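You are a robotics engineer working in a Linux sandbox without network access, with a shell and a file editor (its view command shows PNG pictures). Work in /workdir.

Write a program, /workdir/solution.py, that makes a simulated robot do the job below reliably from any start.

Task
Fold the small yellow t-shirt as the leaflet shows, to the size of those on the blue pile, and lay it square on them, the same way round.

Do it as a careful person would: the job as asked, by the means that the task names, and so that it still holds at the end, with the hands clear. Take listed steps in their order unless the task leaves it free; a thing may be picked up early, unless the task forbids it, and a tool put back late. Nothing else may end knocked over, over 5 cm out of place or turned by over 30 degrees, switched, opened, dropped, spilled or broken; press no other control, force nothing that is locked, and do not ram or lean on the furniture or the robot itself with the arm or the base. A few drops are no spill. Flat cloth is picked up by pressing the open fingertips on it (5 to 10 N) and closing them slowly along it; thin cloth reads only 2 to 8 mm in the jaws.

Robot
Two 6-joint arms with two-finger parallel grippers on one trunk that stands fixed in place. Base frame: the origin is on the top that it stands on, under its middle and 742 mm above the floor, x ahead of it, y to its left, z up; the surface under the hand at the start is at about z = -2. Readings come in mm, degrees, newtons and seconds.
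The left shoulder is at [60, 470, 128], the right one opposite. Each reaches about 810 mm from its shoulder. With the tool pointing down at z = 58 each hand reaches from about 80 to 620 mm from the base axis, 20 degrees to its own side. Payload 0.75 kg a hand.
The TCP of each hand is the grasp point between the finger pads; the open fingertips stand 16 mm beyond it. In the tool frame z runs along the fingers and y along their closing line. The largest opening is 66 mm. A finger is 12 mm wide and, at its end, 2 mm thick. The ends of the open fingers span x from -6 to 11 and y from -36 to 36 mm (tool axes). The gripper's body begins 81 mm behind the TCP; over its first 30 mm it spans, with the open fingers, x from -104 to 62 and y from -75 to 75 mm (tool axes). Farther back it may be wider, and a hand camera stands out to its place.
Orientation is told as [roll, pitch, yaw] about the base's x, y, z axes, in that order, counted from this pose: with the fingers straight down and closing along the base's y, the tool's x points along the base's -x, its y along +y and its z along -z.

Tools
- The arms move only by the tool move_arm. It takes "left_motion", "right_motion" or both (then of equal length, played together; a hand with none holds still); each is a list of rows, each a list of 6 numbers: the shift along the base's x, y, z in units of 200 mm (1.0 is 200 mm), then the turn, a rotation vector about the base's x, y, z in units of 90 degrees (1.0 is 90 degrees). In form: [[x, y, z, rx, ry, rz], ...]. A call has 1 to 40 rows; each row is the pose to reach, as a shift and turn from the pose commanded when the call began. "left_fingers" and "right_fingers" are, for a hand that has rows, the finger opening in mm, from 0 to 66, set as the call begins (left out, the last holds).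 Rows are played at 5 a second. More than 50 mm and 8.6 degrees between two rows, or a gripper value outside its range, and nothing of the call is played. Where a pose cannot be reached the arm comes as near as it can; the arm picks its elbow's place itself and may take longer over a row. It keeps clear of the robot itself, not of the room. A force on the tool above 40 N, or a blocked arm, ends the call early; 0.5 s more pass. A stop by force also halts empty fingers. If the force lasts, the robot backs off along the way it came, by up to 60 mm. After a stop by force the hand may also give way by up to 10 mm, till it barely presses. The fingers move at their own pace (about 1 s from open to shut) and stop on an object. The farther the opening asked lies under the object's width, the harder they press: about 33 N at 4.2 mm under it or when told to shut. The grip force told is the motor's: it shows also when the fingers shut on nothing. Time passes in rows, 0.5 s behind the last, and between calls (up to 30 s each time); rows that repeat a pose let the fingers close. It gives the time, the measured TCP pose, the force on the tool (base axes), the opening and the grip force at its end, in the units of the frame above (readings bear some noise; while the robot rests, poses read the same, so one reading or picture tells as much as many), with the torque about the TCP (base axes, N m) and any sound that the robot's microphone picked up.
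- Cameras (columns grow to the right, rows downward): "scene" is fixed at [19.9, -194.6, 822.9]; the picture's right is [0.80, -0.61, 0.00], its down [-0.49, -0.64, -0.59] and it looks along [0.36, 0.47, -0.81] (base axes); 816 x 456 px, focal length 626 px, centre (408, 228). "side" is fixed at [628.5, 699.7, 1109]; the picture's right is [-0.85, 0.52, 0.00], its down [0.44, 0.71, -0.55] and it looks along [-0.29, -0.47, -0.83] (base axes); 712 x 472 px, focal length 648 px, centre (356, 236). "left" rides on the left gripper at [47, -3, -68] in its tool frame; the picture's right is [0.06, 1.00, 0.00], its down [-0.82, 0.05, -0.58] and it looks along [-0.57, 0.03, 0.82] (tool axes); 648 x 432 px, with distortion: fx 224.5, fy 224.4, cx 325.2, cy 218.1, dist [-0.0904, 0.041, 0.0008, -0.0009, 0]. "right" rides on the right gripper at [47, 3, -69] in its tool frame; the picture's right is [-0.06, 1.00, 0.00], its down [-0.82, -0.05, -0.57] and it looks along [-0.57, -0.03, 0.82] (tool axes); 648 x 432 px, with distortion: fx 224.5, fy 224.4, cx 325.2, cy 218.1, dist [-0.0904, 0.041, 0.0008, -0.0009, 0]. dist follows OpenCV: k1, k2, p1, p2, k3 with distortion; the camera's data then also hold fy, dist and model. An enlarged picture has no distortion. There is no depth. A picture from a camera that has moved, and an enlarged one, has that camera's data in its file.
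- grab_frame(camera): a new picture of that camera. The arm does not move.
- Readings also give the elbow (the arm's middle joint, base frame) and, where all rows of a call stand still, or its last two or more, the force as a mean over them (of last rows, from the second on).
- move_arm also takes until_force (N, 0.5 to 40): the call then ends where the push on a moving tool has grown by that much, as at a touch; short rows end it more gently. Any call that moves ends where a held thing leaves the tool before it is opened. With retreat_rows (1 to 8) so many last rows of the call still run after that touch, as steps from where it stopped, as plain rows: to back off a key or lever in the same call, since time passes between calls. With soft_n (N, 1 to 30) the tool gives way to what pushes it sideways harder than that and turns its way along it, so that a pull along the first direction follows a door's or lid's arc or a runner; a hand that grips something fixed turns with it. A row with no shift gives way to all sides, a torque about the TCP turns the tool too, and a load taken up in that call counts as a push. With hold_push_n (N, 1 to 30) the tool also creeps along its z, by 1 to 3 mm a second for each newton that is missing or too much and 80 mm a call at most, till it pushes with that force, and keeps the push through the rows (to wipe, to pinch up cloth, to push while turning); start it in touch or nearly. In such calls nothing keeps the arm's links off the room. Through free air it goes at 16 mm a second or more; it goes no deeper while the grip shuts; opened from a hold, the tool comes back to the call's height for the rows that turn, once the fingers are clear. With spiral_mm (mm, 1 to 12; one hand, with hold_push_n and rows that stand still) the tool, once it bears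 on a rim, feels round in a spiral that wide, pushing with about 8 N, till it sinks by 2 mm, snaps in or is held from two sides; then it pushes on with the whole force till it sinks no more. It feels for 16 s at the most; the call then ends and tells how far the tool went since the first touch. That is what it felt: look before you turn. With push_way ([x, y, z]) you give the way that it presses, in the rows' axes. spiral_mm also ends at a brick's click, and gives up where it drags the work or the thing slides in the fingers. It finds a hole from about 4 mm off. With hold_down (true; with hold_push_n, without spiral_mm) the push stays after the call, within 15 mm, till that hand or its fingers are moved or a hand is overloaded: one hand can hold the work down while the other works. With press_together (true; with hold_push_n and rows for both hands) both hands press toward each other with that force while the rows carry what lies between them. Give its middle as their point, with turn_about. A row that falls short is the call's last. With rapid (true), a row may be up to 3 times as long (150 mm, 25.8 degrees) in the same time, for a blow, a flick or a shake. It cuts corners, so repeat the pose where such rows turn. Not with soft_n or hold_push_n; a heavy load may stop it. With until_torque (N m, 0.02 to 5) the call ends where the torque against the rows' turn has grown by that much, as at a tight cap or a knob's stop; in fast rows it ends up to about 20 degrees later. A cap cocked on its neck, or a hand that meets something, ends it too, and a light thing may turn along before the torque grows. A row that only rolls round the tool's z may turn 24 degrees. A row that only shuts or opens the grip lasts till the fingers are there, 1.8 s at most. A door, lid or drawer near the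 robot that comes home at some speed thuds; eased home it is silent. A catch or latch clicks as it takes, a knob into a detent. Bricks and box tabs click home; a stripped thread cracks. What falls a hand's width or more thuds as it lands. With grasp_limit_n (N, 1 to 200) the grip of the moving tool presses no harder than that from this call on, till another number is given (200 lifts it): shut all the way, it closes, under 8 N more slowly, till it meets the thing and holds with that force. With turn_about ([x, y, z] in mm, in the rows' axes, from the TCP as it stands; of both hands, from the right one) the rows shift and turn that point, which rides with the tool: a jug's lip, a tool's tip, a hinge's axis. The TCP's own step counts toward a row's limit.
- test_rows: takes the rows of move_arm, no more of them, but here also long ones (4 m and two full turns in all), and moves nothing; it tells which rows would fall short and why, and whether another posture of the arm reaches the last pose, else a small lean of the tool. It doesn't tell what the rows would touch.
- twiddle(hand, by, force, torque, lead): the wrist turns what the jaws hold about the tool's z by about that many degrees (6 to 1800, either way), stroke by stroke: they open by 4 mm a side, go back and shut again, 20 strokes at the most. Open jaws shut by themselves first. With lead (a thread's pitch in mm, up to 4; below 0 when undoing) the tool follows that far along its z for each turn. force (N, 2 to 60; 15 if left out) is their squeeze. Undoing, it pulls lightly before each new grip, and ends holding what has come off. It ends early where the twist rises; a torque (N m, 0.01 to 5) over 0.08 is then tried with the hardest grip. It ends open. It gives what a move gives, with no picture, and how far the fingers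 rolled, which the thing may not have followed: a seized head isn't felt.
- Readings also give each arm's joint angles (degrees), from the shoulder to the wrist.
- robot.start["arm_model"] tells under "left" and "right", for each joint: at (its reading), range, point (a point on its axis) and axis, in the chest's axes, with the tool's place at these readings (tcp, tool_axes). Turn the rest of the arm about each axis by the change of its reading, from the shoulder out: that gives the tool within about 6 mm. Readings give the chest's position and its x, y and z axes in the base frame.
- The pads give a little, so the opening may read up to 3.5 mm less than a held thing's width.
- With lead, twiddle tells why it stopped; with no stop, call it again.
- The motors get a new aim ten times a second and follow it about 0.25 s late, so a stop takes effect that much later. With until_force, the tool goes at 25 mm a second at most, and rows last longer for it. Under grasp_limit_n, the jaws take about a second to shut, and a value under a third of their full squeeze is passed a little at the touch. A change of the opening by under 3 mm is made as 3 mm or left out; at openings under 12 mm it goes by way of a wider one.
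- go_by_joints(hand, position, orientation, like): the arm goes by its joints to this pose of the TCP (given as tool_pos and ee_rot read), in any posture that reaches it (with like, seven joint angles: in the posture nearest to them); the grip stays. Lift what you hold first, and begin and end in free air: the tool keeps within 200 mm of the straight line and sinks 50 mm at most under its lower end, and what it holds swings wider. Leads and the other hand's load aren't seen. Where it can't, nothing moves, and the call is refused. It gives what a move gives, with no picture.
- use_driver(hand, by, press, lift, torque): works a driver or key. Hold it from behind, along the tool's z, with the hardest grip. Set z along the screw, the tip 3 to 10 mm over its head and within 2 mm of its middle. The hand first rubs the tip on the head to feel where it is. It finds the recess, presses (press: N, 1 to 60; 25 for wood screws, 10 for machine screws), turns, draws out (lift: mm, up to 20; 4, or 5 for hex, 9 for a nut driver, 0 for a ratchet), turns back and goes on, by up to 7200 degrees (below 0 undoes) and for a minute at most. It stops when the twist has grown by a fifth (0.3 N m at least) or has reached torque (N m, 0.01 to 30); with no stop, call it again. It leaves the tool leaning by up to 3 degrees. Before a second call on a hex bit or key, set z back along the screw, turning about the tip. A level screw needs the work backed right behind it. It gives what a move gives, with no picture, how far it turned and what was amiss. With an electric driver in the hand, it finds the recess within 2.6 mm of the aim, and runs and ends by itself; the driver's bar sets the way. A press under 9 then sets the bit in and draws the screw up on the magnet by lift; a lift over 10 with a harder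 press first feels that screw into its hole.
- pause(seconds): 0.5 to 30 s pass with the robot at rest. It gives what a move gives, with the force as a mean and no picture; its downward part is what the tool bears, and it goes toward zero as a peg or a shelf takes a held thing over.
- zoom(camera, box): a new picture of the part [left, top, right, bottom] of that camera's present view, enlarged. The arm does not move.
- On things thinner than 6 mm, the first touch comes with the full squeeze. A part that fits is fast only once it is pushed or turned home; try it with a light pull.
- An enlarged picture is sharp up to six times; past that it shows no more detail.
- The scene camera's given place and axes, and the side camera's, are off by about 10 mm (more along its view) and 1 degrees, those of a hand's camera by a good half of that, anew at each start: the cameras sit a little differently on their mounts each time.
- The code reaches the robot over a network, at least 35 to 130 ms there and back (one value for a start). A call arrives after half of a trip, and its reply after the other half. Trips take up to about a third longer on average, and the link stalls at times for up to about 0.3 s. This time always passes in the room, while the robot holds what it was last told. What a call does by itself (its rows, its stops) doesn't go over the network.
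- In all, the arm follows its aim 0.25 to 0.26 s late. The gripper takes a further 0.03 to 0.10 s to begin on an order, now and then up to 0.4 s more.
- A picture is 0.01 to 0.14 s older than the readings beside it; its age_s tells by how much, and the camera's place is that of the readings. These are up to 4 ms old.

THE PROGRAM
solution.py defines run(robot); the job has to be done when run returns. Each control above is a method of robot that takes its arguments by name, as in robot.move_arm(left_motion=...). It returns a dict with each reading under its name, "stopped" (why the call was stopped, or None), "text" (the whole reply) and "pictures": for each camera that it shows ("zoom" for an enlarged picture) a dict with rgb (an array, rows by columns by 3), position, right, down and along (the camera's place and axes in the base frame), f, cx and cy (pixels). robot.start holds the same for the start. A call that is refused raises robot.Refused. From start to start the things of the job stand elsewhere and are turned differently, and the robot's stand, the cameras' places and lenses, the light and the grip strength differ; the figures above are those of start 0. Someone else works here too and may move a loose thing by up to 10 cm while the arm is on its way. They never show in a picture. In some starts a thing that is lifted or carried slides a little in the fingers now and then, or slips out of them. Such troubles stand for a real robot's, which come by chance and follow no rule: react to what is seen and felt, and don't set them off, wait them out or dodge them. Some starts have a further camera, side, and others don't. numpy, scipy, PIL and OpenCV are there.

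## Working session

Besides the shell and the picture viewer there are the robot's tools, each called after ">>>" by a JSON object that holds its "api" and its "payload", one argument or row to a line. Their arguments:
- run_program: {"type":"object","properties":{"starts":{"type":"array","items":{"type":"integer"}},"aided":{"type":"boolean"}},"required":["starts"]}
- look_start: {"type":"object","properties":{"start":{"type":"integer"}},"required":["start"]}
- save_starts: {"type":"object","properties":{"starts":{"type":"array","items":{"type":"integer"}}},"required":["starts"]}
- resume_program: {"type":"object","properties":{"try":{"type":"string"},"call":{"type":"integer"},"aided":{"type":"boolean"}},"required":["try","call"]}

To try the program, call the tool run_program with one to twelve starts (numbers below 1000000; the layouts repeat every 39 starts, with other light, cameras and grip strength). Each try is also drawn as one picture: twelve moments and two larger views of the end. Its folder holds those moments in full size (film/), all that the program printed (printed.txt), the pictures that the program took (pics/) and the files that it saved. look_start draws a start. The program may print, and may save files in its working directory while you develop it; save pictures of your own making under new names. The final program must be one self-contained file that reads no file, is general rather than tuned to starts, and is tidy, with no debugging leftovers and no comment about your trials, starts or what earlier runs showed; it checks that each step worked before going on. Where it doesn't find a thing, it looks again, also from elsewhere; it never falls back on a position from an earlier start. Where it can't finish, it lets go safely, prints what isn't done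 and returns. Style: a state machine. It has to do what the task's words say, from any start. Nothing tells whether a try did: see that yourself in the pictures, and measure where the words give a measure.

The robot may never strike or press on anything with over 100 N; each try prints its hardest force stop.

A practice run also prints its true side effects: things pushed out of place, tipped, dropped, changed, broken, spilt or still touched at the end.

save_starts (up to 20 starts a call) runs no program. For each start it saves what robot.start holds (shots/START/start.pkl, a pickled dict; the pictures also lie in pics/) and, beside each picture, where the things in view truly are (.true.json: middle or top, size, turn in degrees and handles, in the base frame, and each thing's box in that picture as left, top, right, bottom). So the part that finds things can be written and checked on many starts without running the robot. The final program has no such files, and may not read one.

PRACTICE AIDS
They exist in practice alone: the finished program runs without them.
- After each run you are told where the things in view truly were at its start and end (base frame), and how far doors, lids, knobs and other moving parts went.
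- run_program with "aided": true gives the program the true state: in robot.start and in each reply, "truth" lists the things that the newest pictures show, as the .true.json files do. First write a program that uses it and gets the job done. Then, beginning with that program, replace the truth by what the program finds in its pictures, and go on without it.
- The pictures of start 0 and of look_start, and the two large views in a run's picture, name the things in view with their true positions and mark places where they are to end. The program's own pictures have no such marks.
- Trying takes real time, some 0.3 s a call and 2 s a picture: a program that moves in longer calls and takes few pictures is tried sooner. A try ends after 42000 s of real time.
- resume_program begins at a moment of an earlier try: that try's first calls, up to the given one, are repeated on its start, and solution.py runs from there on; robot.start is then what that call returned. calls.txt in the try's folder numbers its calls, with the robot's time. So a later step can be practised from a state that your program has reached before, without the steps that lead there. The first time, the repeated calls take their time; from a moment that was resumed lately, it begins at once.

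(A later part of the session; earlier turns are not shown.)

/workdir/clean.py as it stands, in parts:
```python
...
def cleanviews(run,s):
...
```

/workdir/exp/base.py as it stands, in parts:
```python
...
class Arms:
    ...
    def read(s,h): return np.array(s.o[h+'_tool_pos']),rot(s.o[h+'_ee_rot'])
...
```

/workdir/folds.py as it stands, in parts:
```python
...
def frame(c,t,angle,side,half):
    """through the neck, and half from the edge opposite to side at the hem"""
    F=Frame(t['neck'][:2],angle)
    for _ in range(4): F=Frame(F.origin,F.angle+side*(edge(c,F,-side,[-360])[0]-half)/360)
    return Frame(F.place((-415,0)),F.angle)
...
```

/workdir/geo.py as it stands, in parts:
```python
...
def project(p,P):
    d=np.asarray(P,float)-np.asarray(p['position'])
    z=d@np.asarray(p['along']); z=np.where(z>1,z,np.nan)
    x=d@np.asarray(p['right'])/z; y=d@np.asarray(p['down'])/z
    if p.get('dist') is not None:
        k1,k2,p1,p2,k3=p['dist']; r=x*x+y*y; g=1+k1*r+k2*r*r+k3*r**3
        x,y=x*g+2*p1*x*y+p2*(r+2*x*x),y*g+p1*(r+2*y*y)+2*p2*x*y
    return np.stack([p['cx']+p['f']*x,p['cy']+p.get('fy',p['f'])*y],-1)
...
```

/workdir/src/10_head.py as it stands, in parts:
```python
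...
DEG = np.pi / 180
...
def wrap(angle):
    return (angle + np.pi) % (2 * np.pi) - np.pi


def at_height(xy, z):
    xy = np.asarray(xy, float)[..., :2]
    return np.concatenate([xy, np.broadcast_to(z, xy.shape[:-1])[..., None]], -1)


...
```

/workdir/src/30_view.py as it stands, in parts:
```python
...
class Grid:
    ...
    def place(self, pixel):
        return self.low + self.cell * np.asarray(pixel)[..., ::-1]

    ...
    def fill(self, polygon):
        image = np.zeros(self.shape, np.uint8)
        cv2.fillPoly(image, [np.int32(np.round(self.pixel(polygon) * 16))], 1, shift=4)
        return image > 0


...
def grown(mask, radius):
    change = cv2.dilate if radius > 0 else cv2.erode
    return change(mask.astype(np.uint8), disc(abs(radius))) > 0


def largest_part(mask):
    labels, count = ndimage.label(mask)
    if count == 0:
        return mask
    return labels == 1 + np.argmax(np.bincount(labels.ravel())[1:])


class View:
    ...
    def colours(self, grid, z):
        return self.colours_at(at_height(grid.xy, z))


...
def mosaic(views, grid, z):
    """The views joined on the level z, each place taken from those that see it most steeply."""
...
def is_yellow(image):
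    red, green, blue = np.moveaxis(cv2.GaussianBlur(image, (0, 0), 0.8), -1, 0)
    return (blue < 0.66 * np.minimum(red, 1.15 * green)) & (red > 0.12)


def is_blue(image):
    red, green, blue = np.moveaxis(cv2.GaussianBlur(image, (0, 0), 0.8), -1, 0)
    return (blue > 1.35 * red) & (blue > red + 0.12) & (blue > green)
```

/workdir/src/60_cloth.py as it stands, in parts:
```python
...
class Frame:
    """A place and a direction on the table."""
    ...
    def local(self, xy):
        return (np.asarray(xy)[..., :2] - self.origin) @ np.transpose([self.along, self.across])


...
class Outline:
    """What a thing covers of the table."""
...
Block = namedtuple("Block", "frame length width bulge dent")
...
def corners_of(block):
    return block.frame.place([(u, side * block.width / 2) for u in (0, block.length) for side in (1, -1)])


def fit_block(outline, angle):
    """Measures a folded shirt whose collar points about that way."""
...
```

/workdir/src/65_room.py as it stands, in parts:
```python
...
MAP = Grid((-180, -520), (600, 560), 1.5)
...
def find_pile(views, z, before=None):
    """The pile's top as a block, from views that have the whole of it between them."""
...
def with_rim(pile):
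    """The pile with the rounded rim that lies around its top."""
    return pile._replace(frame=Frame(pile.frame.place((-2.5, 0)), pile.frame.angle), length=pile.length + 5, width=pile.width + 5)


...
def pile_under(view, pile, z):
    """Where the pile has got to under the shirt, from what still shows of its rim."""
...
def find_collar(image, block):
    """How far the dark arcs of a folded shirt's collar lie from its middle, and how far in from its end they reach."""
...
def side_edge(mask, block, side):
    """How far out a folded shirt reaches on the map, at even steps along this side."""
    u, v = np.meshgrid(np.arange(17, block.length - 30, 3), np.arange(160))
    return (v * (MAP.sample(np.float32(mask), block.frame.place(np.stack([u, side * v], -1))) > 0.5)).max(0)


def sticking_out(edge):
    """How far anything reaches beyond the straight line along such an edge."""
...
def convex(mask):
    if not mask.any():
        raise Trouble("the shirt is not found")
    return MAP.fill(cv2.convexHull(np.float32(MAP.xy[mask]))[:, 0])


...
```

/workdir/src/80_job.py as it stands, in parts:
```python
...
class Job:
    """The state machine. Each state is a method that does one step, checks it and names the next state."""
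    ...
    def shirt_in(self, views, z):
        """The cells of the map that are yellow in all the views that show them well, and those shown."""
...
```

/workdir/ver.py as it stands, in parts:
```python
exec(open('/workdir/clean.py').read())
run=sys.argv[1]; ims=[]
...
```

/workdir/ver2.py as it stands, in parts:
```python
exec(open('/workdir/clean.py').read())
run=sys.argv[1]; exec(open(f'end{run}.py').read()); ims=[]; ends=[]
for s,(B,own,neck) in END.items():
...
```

View /workdir/v/a044.png

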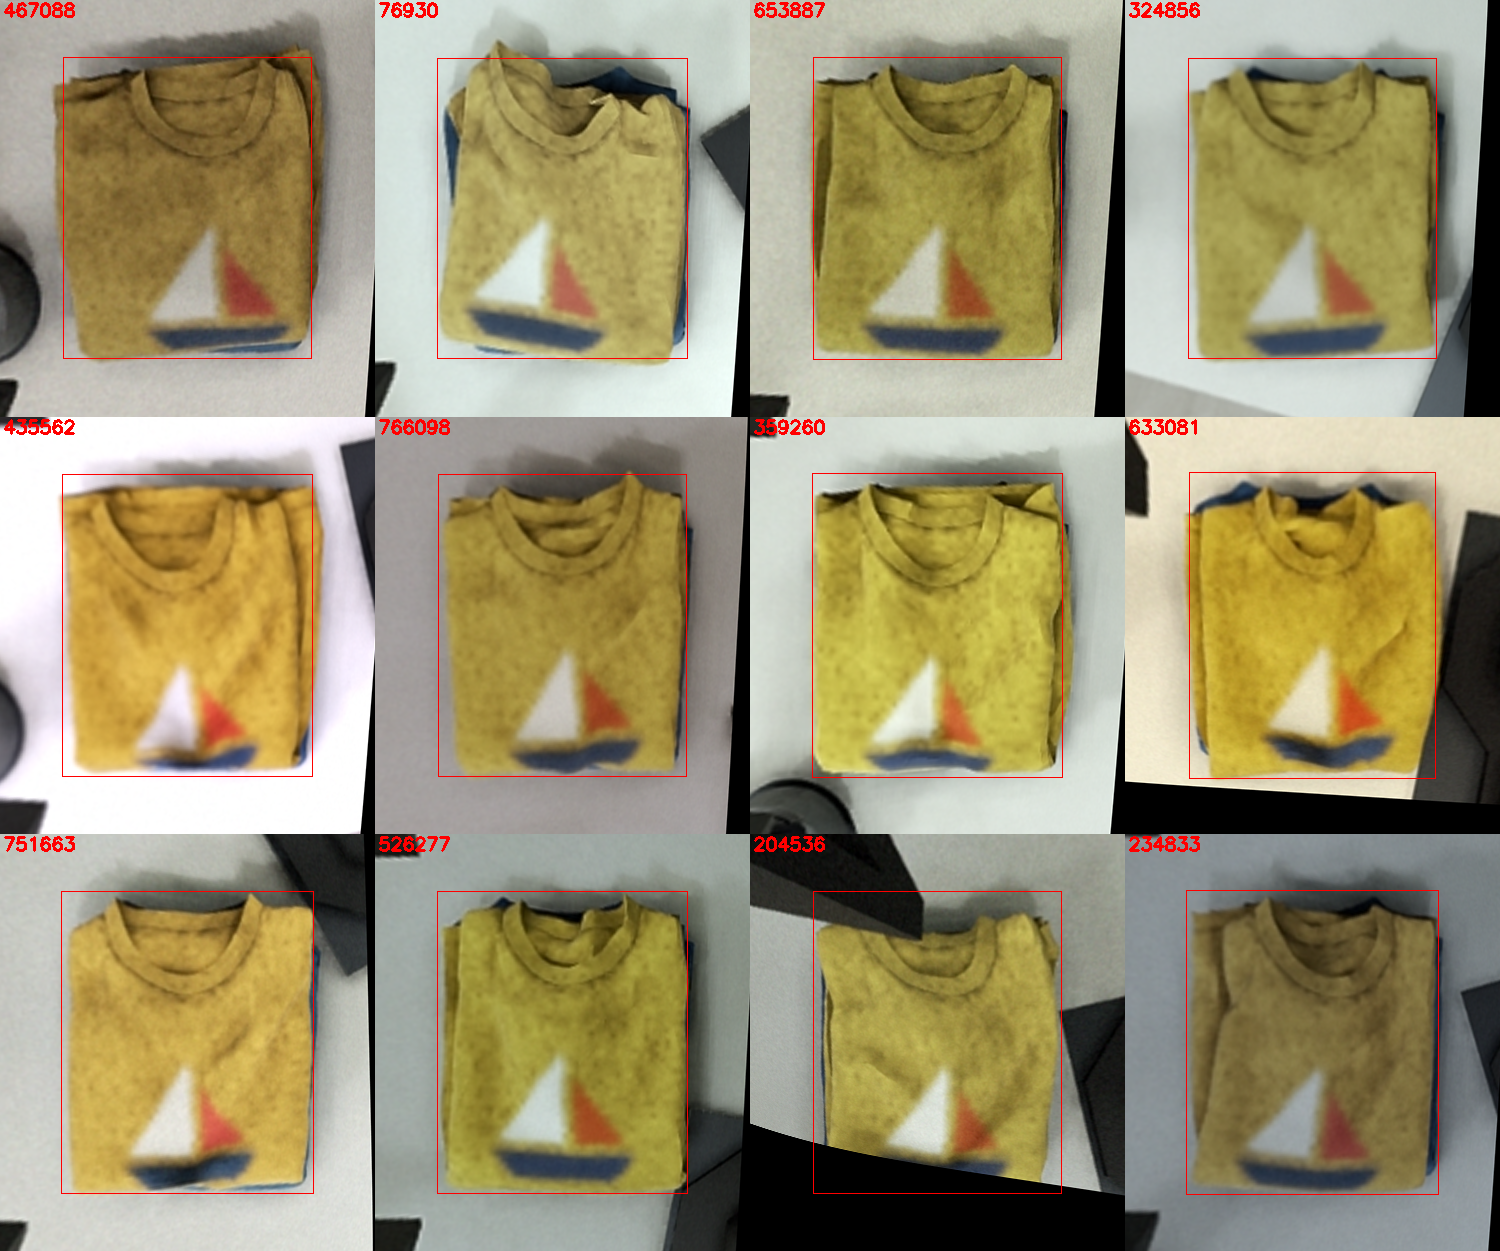

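View /workdir/v/b044.png

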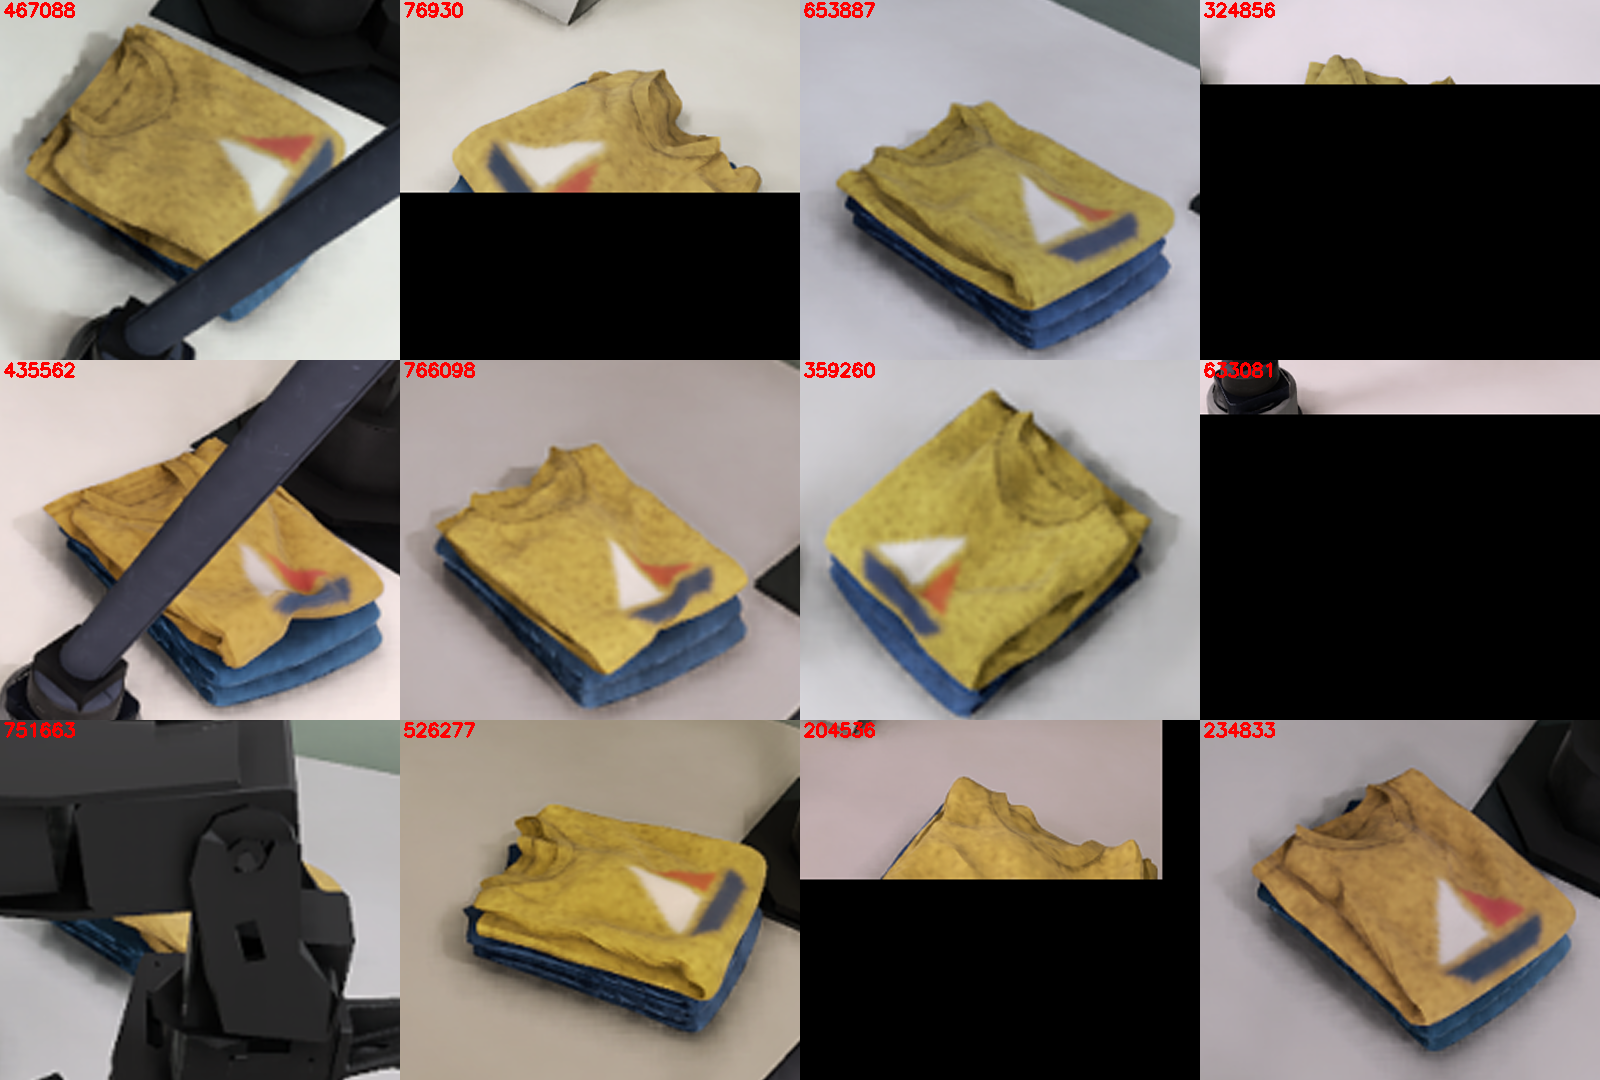

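```bash
cd /workdir && ls runs/044_start204536/pics/*.png | tail -22 | xargs -n1 basename | tr '\n' ' '; echo; tail -60 runs/044_start204536/calls.txt | tr '\n' ';'
```

```text
210_left.png 211_right.png 229_right.png 231_left.png 232_right.png 247_right.png 253_right.png 268_right.png 270_right.png 272_right.png 274_left.png 275_right.png 277_left.png 278_right.png 280_left.png 281_right.png 291_left.png 293_right.png 295_left.png 296_right.png 298_left.png 299_right.png 
203 313.9 s move_arm;204 314.7 s move_arm;205 315.5 s move_arm;206 319.6 s move_arm;207 320.5 s move_arm;208 321.3 s move_arm;209 326.9 s move_arm;210 328.5 s move_arm;211 331.3 s move_arm;212 331.4 s grab_frame;213 334.5 s move_arm;214 335.9 s move_arm;215 337.2 s move_arm;216 338.7 s move_arm;217 341.3 s move_arm;218 341.4 s grab_frame;219 343.1 s move_arm;220 344.5 s move_arm;221 345.3 s move_arm;222 346.1 s move_arm;223 346.9 s move_arm;224 347.8 s move_arm;225 348.8 s move_arm;226 349.6 s move_arm;227 350.4 s move_arm;228 351.2 s move_arm;229 352.2 s move_arm;230 353.8 s move_arm;231 355.6 s move_arm;232 355.8 s grab_frame;233 357.9 s move_arm;234 358.0 s grab_frame;235 359.4 s move_arm;236 359.5 s grab_frame;237 361.0 s move_arm;238 361.1 s grab_frame;239 361.2 s grab_frame;240 362.6 s move_arm;241 362.7 s grab_frame;242 362.9 s grab_frame;243 364.2 s move_arm;244 364.3 s grab_frame;245 364.4 s grab_frame;246 368.6 s move_arm;247 370.2 s move_arm;248 373.6 s move_arm;249 380.8 s move_arm;250 382.2 s move_arm;251 384.0 s move_arm;252 386.7 s move_arm;253 388.1 s move_arm;254 388.2 s grab_frame;255 388.3 s grab_frame;256 389.5 s move_arm;257 389.6 s grab_frame;258 389.8 s grab_frame;259 391.0 s move_arm;260 391.1 s grab_frame;261 391.2 s grab_frame;262 393.6 s move_arm;
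```

```bash
cd /workdir && cat > ver3.py <<'EOF'
exec(open('/workdir/clean.py').read())
run=sys.argv[1]; exec(open(f'end{run}.py').read()); ims=[]
for s,(B,own,neck) in END.items():
    V,b=cleanviews(run,s); top=B[2]+10.5; ks=list(V)
    single=[k for k in ks if k-1 not in V and k+1 not in V]
    if single[-2]-single[-3]>8: single=single[:-2]
    v=V[single[-3]]
    F=Frame(B[:2],(B[3]+90)*DEG); true=Block(Frame(F.place((-229/2,0)),F.angle),229,189,0,0)
    for k in single[-4::-1]:
        try: pile=find_pile([V[k]],top,true)
        except Trouble: pile=None
        if pile and pile.dent<15 and not is_yellow(V[k].colours(MAP,top)[0])[MAP.fill(corners_of(pile))].mean()>.1: break
    im0,c0=V[k].colours(MAP,top); bl=Outline(MAP,ndimage.binary_fill_holes(largest_part(grown(grown(is_blue(im0)&c0,2),-2))))
    p2=with_rim(pile_under(v,pile,top)); z=top+20
    cl=Outline(MAP,convex(Job.shirt_in(_J,[v],z)[0])); im=mosaic([v],MAP,z); pk=fit_block(cl,p2.frame.angle)
    ext=lambda o:(lambda u,w:np.array([u.min(),u.max(),w.min(),w.max()]))(*pile.frame.local(o.rim).T)
    S={sd:Job.shirt_in(_J,[V[kk]],top+15) for sd,kk in zip((1,-1),single[-2:])}; st=[]
    for sd in S:
        (near,_),(far,seen)=S[sd],S[-sd]; w,sh,fa=(side_edge(m,pk,sd) for m in (near,near&seen,far)); st.append(int(max(sticking_out(w),ndimage.median_filter(sh-fa,7).max())))
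    print(s,'pile %dx%d shirt %dx%d'%(p2.length,p2.width,pk.length,pk.width),'turn %d'%(wrap(pk.frame.angle-pile.frame.angle)/DEG),'edges yellow-blue',np.int_(ext(cl)-ext(bl)),'blue vs truth',np.int_(F.local(pile.frame.place((ext(bl)[:2].mean(),ext(bl)[2:].mean())))),'stick',st,'collar',np.int_(find_collar(im,pk)))
    if s in (204536,633081,76930,435562):
        for kk,zz in zip([k,*single[-3:]],(top,z,z,z)):
            uu,vv=np.meshgrid(np.arange(140,-140,-.8),np.arange(135,-135,-.8),indexing='ij'); P=p2.frame.place(np.stack([uu+p2.length/2,vv],-1))
            c=cv2.remap(V[kk].rgb,np.float32(V[kk].project(at_height(P,zz))),None,cv2.INTER_CUBIC)[...,::-1].copy()
            cv2.rectangle(c,(int((135-p2.width/2)/.8),int((140-p2.length/2)/.8)),(int((135+p2.width/2)/.8),int((140+p2.length/2)/.8)),(0,0,255),1)
            cv2.putText(c,f'{s}/{kk}',(3,16),0,.6,(0,0,255),2); ims.append(c)
cv2.imwrite('v/c044.png',np.vstack([np.hstack(ims[i:i+4]) for i in range(0,len(ims),4)]))
EOF
python3 ver3.py 044; cat story2.py; cat src/70_hands.py
```

```text
467088 pile 216x179 shirt 216x186 turn 1 edges yellow-blue [ 0 12 -6  4] blue vs truth [-3 -4] stick [3, 2] collar [14 78]
76930 pile 215x180 shirt 220x171 turn -4 edges yellow-blue [-7 13  5  2] blue vs truth [ 4 -2] stick [9, 4] collar [ 4 77]
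653887 pile 217x179 shirt 207x176 turn 0 edges yellow-blue [ 0 -2  3  2] blue vs truth [-5 -4] stick [6, 8] collar [12 63]
324856 pile 216x178 shirt 208x173 turn 1 edges yellow-blue [-3 -1  0  0] blue vs truth [2 0] stick [6, 7] collar [ 4 65]
435562 pile 217x179 shirt 205x179 turn 0 edges yellow-blue [ 5 -2 -2  2] blue vs truth [ 2 -2] stick [5, 6] collar [16 77]
766098 pile 217x178 shirt 215x169 turn 0 edges yellow-blue [ 0  3  1 -2] blue vs truth [-3  0] stick [5, 8] collar [ 0 74]
359260 pile 218x179 shirt 208x184 turn 0 edges yellow-blue [ 1 -5 -2  1] blue vs truth [-7 -4] stick [5, 8] collar [ 4 76]
633081 pile 220x176 shirt 207x181 turn 0 edges yellow-blue [ -4 -11  -9   1] blue vs truth [-9  1] stick [5, 4] collar [ 4 64]
751663 pile 217x180 shirt 210x174 turn -1 edges yellow-blue [ 3  2  5 -1] blue vs truth [-15  -3] stick [4, 2] collar [ 8 71]
526277 pile 217x180 shirt 212x177 turn 0 edges yellow-blue [-3 -3  0 -3] blue vs truth [-1 -2] stick [6, 6] collar [ 2 64]
204536 pile 217x177 shirt 203x169 turn 1 edges yellow-blue [ 5 -3  3 -1] blue vs truth [-4 -6] stick [8, 3] collar [ 4 63]
234833 pile 218x181 shirt 206x171 turn -2 edges yellow-blue [-2 -5  4  0] blue vs truth [ 3 -4] stick [6, 1] collar [14 67]
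# story2.py RUN START [from to] : close crops round the shirt, first looks only
exec(open('/workdir/story.py').read().split("if __name__")[0])
run,s=sys.argv[1],int(sys.argv[2]); lo,hi=(map(int,sys.argv[3:5]) if len(sys.argv)>3 else (0,9999)); V,b=cleanviews(run,s); ims=[]
G=[g for g in looks(V) if lo<=g[0]<=hi]; R=[]
for g in G:
    vs=[V[k] for k in g]; z=5 if len(g)>1 else 57
    if len(g)>1:
        t=vs[0].on_level(np.array([[325,120.]]),0)[0]; t2=vs[1].on_level(np.array([[325,120.]]),0)[0]
        if vs[0].position[2]<400 or abs(t[1]-t2[1])>550: continue
    if len(g)>1 and R and len(R[-1][0])>1 and g[0]-R[-1][0][0]<=7: continue
    m=Job.shirt_in(_J,vs,z)[0]
    if m.sum()<500: continue
    c=Outline(MAP,m); mid=(c.points.min(0)+c.points.max(0))/2
    if len(g)==1 and norm(mid-b['centre'][:2])>90: continue
    R.append((g,vs,z,c,mid))
cols=int(np.ceil((len(R)*1.3)**.5)); W=1750//cols
for g,vs,z,c,mid in R:
    r=np.ptp(c.points,axis=0).max()/2+30; g2=Grid(mid-r,mid+r+5,2*r/W)
    im=np.uint8(np.clip(mosaic(vs,g2,z)[:W,:W][::-1,::-1,::-1]*210,0,255)).copy(); t='%d %dk'%(g[0],c.area/1000)
    if c.area<50000:
        try:
            k=fit_block(c,np.radians(b['yaw']+90)+np.pi*(len(g)>1)); t='%d %dx%d b%d'%(g[0],*k[1:4])
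            if len(g)==1: I=mosaic(vs,MAP,z); cv2.putText(im,'c%d r%d'%(find_collar(I,k),1000*rumples(I,k)),(2,W-4),0,.45,(0,0,255))
        except Exception: pass
    cv2.putText(im,t,(2,12),0,.45,(0,0,255)); ims.append(im)
while len(ims)%cols: ims.append(ims[0]*0)
cv2.imwrite('v/a.png',np.vstack([np.hstack(ims[i:i+cols]) for i in range(0,len(ims),cols)]))

# ---------------------------------------------------------------- what the hands can do

# The way of a hand that lets a fold go: share of the opening along the jaws, way onward, and rise.
UNCURLING = [(0.25, 0, 2), (0.5, 0, 4), (0.5, 3, 6), (0.5, 20, 22), (0.5, 25, 55)]


def parked(hand):
    return inverse(hand, np.array([280, SIDE[hand] * 420, 260.0]), tool_axes(-SIDE[hand] * 0.3))


def looking(hand, target, distance, yaw):
    """Joints with which the hand's camera has the target in the middle of its clear view."""
    for lean in sorted(np.arange(-30, 60, 3) * DEG, key=abs):
        axes = tool_axes(yaw, lean, azimuth(hand, target))
        q = inverse(hand, target - axes @ ([47, 0, -84] + distance * np.array([-0.14, 0, 0.99])), axes)
        if joint_room(q) > 0.08:
            return q
    raise NoWay("the camera cannot be brought there")


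def give(hand, point):
    """How far the soft arm has to aim beyond a surface to press on it with about 8 N."""
    return norm(point[:2] - SHOULDER[hand][:2]) / 48


def between(first, last, count):
    return np.linspace(first, last, count + 1)[1:]


class Hands:
    """Travels, looks, pinches cloth, carries it and lets it go."""

    def __init__(self, robot):
        self.arms, self.planner = Arms(robot), Planner()
        self.holding, self.level, self.fingers, self.white = set(), {}, {}, {}

    def joints(self):
        return {hand: self.arms.joints(hand) for hand in HANDS}

    def tips(self, hand):
        return self.arms.pose(hand)[0]

    def ridge(self, hand):
        """The bearing of the ridge of cloth between the jaws."""
        return bearing(self.arms.aim(hand)[1][:, 1]) - np.pi / 2

    def go(self, paths, fingers=None, **options):
        """Plays joint paths; returns whether they ended at the force asked for."""
        fault = self.arms.play(paths, fingers, **options)
        if fault and ("until_force" not in options or "left the tool" in fault or "reach" in fault):
            raise Trouble(fault)
        for hand in self.holding:
            if self.arms.opening(hand) < 0.5:
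                raise Trouble("the %s hand holds nothing" % hand)
        return bool(fault)

    def nudge(self, shifts, fingers=None, **options):
        return self.go({hand: [shifted(hand, self.arms.joints(hand), shift)]
                        for hand, shift in shifts.items()}, fingers, **options)

    def travel(self, ways, fingers=None):
        """Takes empty hands through free air to the first joints of their ways, and on along these."""
        self.arms.bend_elbows()
        start = self.joints()
        paths = self.planner.free_way(start, {**start, **{hand: way[0] for hand, way in ways.items()}})
        self.go({hand: [*paths[hand][1:], *way[1:]] for hand, way in ways.items()}, fingers, step=90)
        for hand in ways:
            self.arms.hangs_free(hand)

    def plan_on(self, ways):
        now = self.joints()
        return self.planner.plan(ways, now, {hand: now[hand] for hand in HANDS if hand not in ways})[0]

    def plan_anew(self, ways, opening):
        return self.planner.plan(ways, {}, {hand: parked(hand) for hand in HANDS if hand not in ways}, opening)

    def view(self, hand):
        view = self.arms.view(hand)
        view.clear, view.white = ~grown(self.fingers[hand], 4), self.white[hand]
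        return view

    def hover(self, postures, opening):
        """Brings hands above these postures, parks an idle one, and gives what each lags by."""
        ways = {hand: [parked(hand)] * 2 for hand in HANDS if hand not in self.holding}
        ways.update({hand: [shifted(hand, q, height * UP) for height in (80, 35)] for hand, q in postures.items()})
        self.travel(ways, dict.fromkeys(postures, opening))
        return {hand: (forward(hand, q)[0] - self.tips(hand)) * [1, 1, 0] for hand, q in postures.items()}

    def press(self, postures, opening):
        """Sets the open fingertips down at these postures till they press with 5 N or a little more."""
        lag = self.hover(postures, opening)
        depth = {hand: give(hand, self.tips(hand)) for hand in postures}
        self.go({hand: [shifted(hand, q, lag[hand] + z * UP) for z in (18, 9, 4, 5 - depth[hand])]
                 for hand, q in postures.items()})
        for _ in range(16):
            light = [hand for hand in postures if self.arms.force(hand)[2] < 5]
            if not light:
                return
            self.nudge({hand: -0.4 * depth[hand] * UP for hand in light})
        raise Trouble("the fingers feel nothing under them")

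    def pinch(self, paths, opening, inward):
        """Pinches up cloth at the beginning of the paths, or farther inward; gives the rest of the paths."""
        empty = list(paths)
        for deeper in (0, 11, 24):
            self.press({hand: shifted(hand, paths[hand][0], at_height(deeper * inward[hand], 0.0))
                        for hand in empty}, opening)
            if self.arms.play({hand: [self.arms.joints(hand)] for hand in empty}, 0, hold_push_n=5):
                self.nudge(dict.fromkeys(empty, 0), 0)
            else:
                for hand in empty:
                    self.arms.pressed(hand, give(hand, self.tips(hand)))
            self.holding |= {hand for hand in empty if self.arms.opening(hand) >= 0.7}
            empty = [hand for hand in empty if hand not in self.holding]
            if not empty:
                return {hand: path[1:] for hand, path in paths.items()}
            self.nudge(dict.fromkeys(empty, 45 * UP))
        self.nudge(dict.fromkeys(paths, 15 * UP))
        self.let_go(paths)
        raise Trouble("the pinch caught nothing")

    def drag(self, paths, opening):
        """Presses the fingertips on the cloth and keeps them pressed along the paths."""
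        self.press({hand: path[0] for hand, path in paths.items()}, opening)
        beyond = {hand: self.arms.aim(hand)[0] - forward(hand, path[0])[0] for hand, path in paths.items()}
        self.go({hand: [shifted(hand, q, beyond[hand]) for q in path[1:]] for hand, path in paths.items()},
                step=14, hold_push_n=2)
        for hand in paths:
            self.arms.pressed(hand, 0.6 * give(hand, self.tips(hand)))
        self.nudge(dict.fromkeys(paths, 70 * UP))

    def eased_apart(self, postures, points):
        """Both hands' joints near these postures, with the fingertips at the points and room between the arms."""
        first = np.concatenate([shifted(hand, q, point - forward(hand, q)[0]) for hand, q, point in zip(HANDS, postures, points)])
        low, high = np.tile(JOINT_LOW, 2), np.tile(JOINT_HIGH, 2)

        def misfit(x):
            arms = list(zip(HANDS, x.reshape(2, 6)))
            gap = min(gap_between(*(body(hand, q - as_read * self.arms.errors[hand][:6], 10) for hand, q in arms))
                      for as_read in (False, True))
            room = np.array([self.planner.clearance(hand, body(hand, q, 10)) for hand, q in arms])
            return np.r_[np.ravel([forward(hand, q)[0] for hand, q in arms]) - np.ravel(points), 25 * (x - first),
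                         0.5 * max(0, 18 - gap), np.maximum(0, 5 - room)]

        return least_squares(misfit, np.clip(first, low, high), bounds=(low, high), max_nfev=12).x.reshape(2, 6)

    def settle(self, goals, rounds=2):
        """Makes up for what the soft arms have fallen short of these places by."""
        for _ in range(rounds):
            misses = {hand: (goal - self.tips(hand)) * [1, 1, 0.6] for hand, goal in goals.items()}
            misses = {hand: miss for hand, miss in misses.items() if norm(miss) > 8 / rounds}
            if misses:
                self.nudge(misses)

    def let_go(self, hands, opening=30.0):
        self.holding -= set(hands)
        self.nudge(dict.fromkeys(hands, 0), opening)
        self.go({hand: [shifted(hand, self.arms.joints(hand), rise * UP - 6 * self.arms.aim(hand)[1][:, 2])
                        for rise in (15, 60)] for hand in hands})

    def jaws_toward(self, hand, way):
        jaws = self.arms.aim(hand)[1][:, 1]
        return np.sign(jaws[:2] @ way) * jaws

    def keep_one_finger(self, hands, opening, way):
        """Changes the opening and moves that way by half as much, so that one finger stays where it presses."""
        change = max(abs(opening - self.arms.opening(hand)) for hand in hands)
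        self.go({hand: [shifted(hand, self.arms.joints(hand), share * change / 2 * self.jaws_toward(hand, way))
                        for share in between(0.25, 1, round(change / 20))] for hand in hands}, opening)

    def let_uncurl(self, hands, opening, away):
        """Opens with one finger going up and the other away, so that the doubled edge can spring straight."""
        self.holding -= set(hands)
        self.nudge(dict.fromkeys(hands, 0), 16)
        paths, widths = {}, {}
        for hand in hands:
            now, jaws = self.arms.joints(hand), self.jaws_toward(hand, away)
            wanted = min(6, self.planner.clearance(hand, body(hand, now, 32)) - 1)
            for widths[hand], room in ((opening, 1), (32, 1), (32, 0.5), (32, 0.25), (32, 0)):
                paths[hand] = [shifted(hand, now, at_height(room * (part * jaws[:2] + on * away), part * abs(jaws[2]) + rise))
                               for part, on, rise in np.multiply(UNCURLING, [widths[hand], 1, 1])]
                if self.planner.clearance(hand, body(hand, np.array(paths[hand]), widths[hand])).min() > wanted:
                    break
        if self.arms.play(paths, widths):
            self.nudge(dict.fromkeys(hands, 50 * UP))

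    def middle(self):
        return (self.tips("left") + self.tips("right"))[:2] / 2

    def gap(self):
        return norm((self.tips("left") - self.tips("right"))[:2])

    def draw_apart(self, postures):
        """Goes toward these postures till the cloth between the hands is taut."""
        for _ in range(3):
            if not self.go({hand: [q] for hand, q in postures.items()}, step=12, until_force=5.5):
                return
            apart = unit(self.tips("left") - self.tips("right"))
            self.nudge({hand: SIDE[hand] * 6 * apart for hand in HANDS})
            if (self.arms.force("right") - self.arms.force("left")) @ apart > 9:
                return
```

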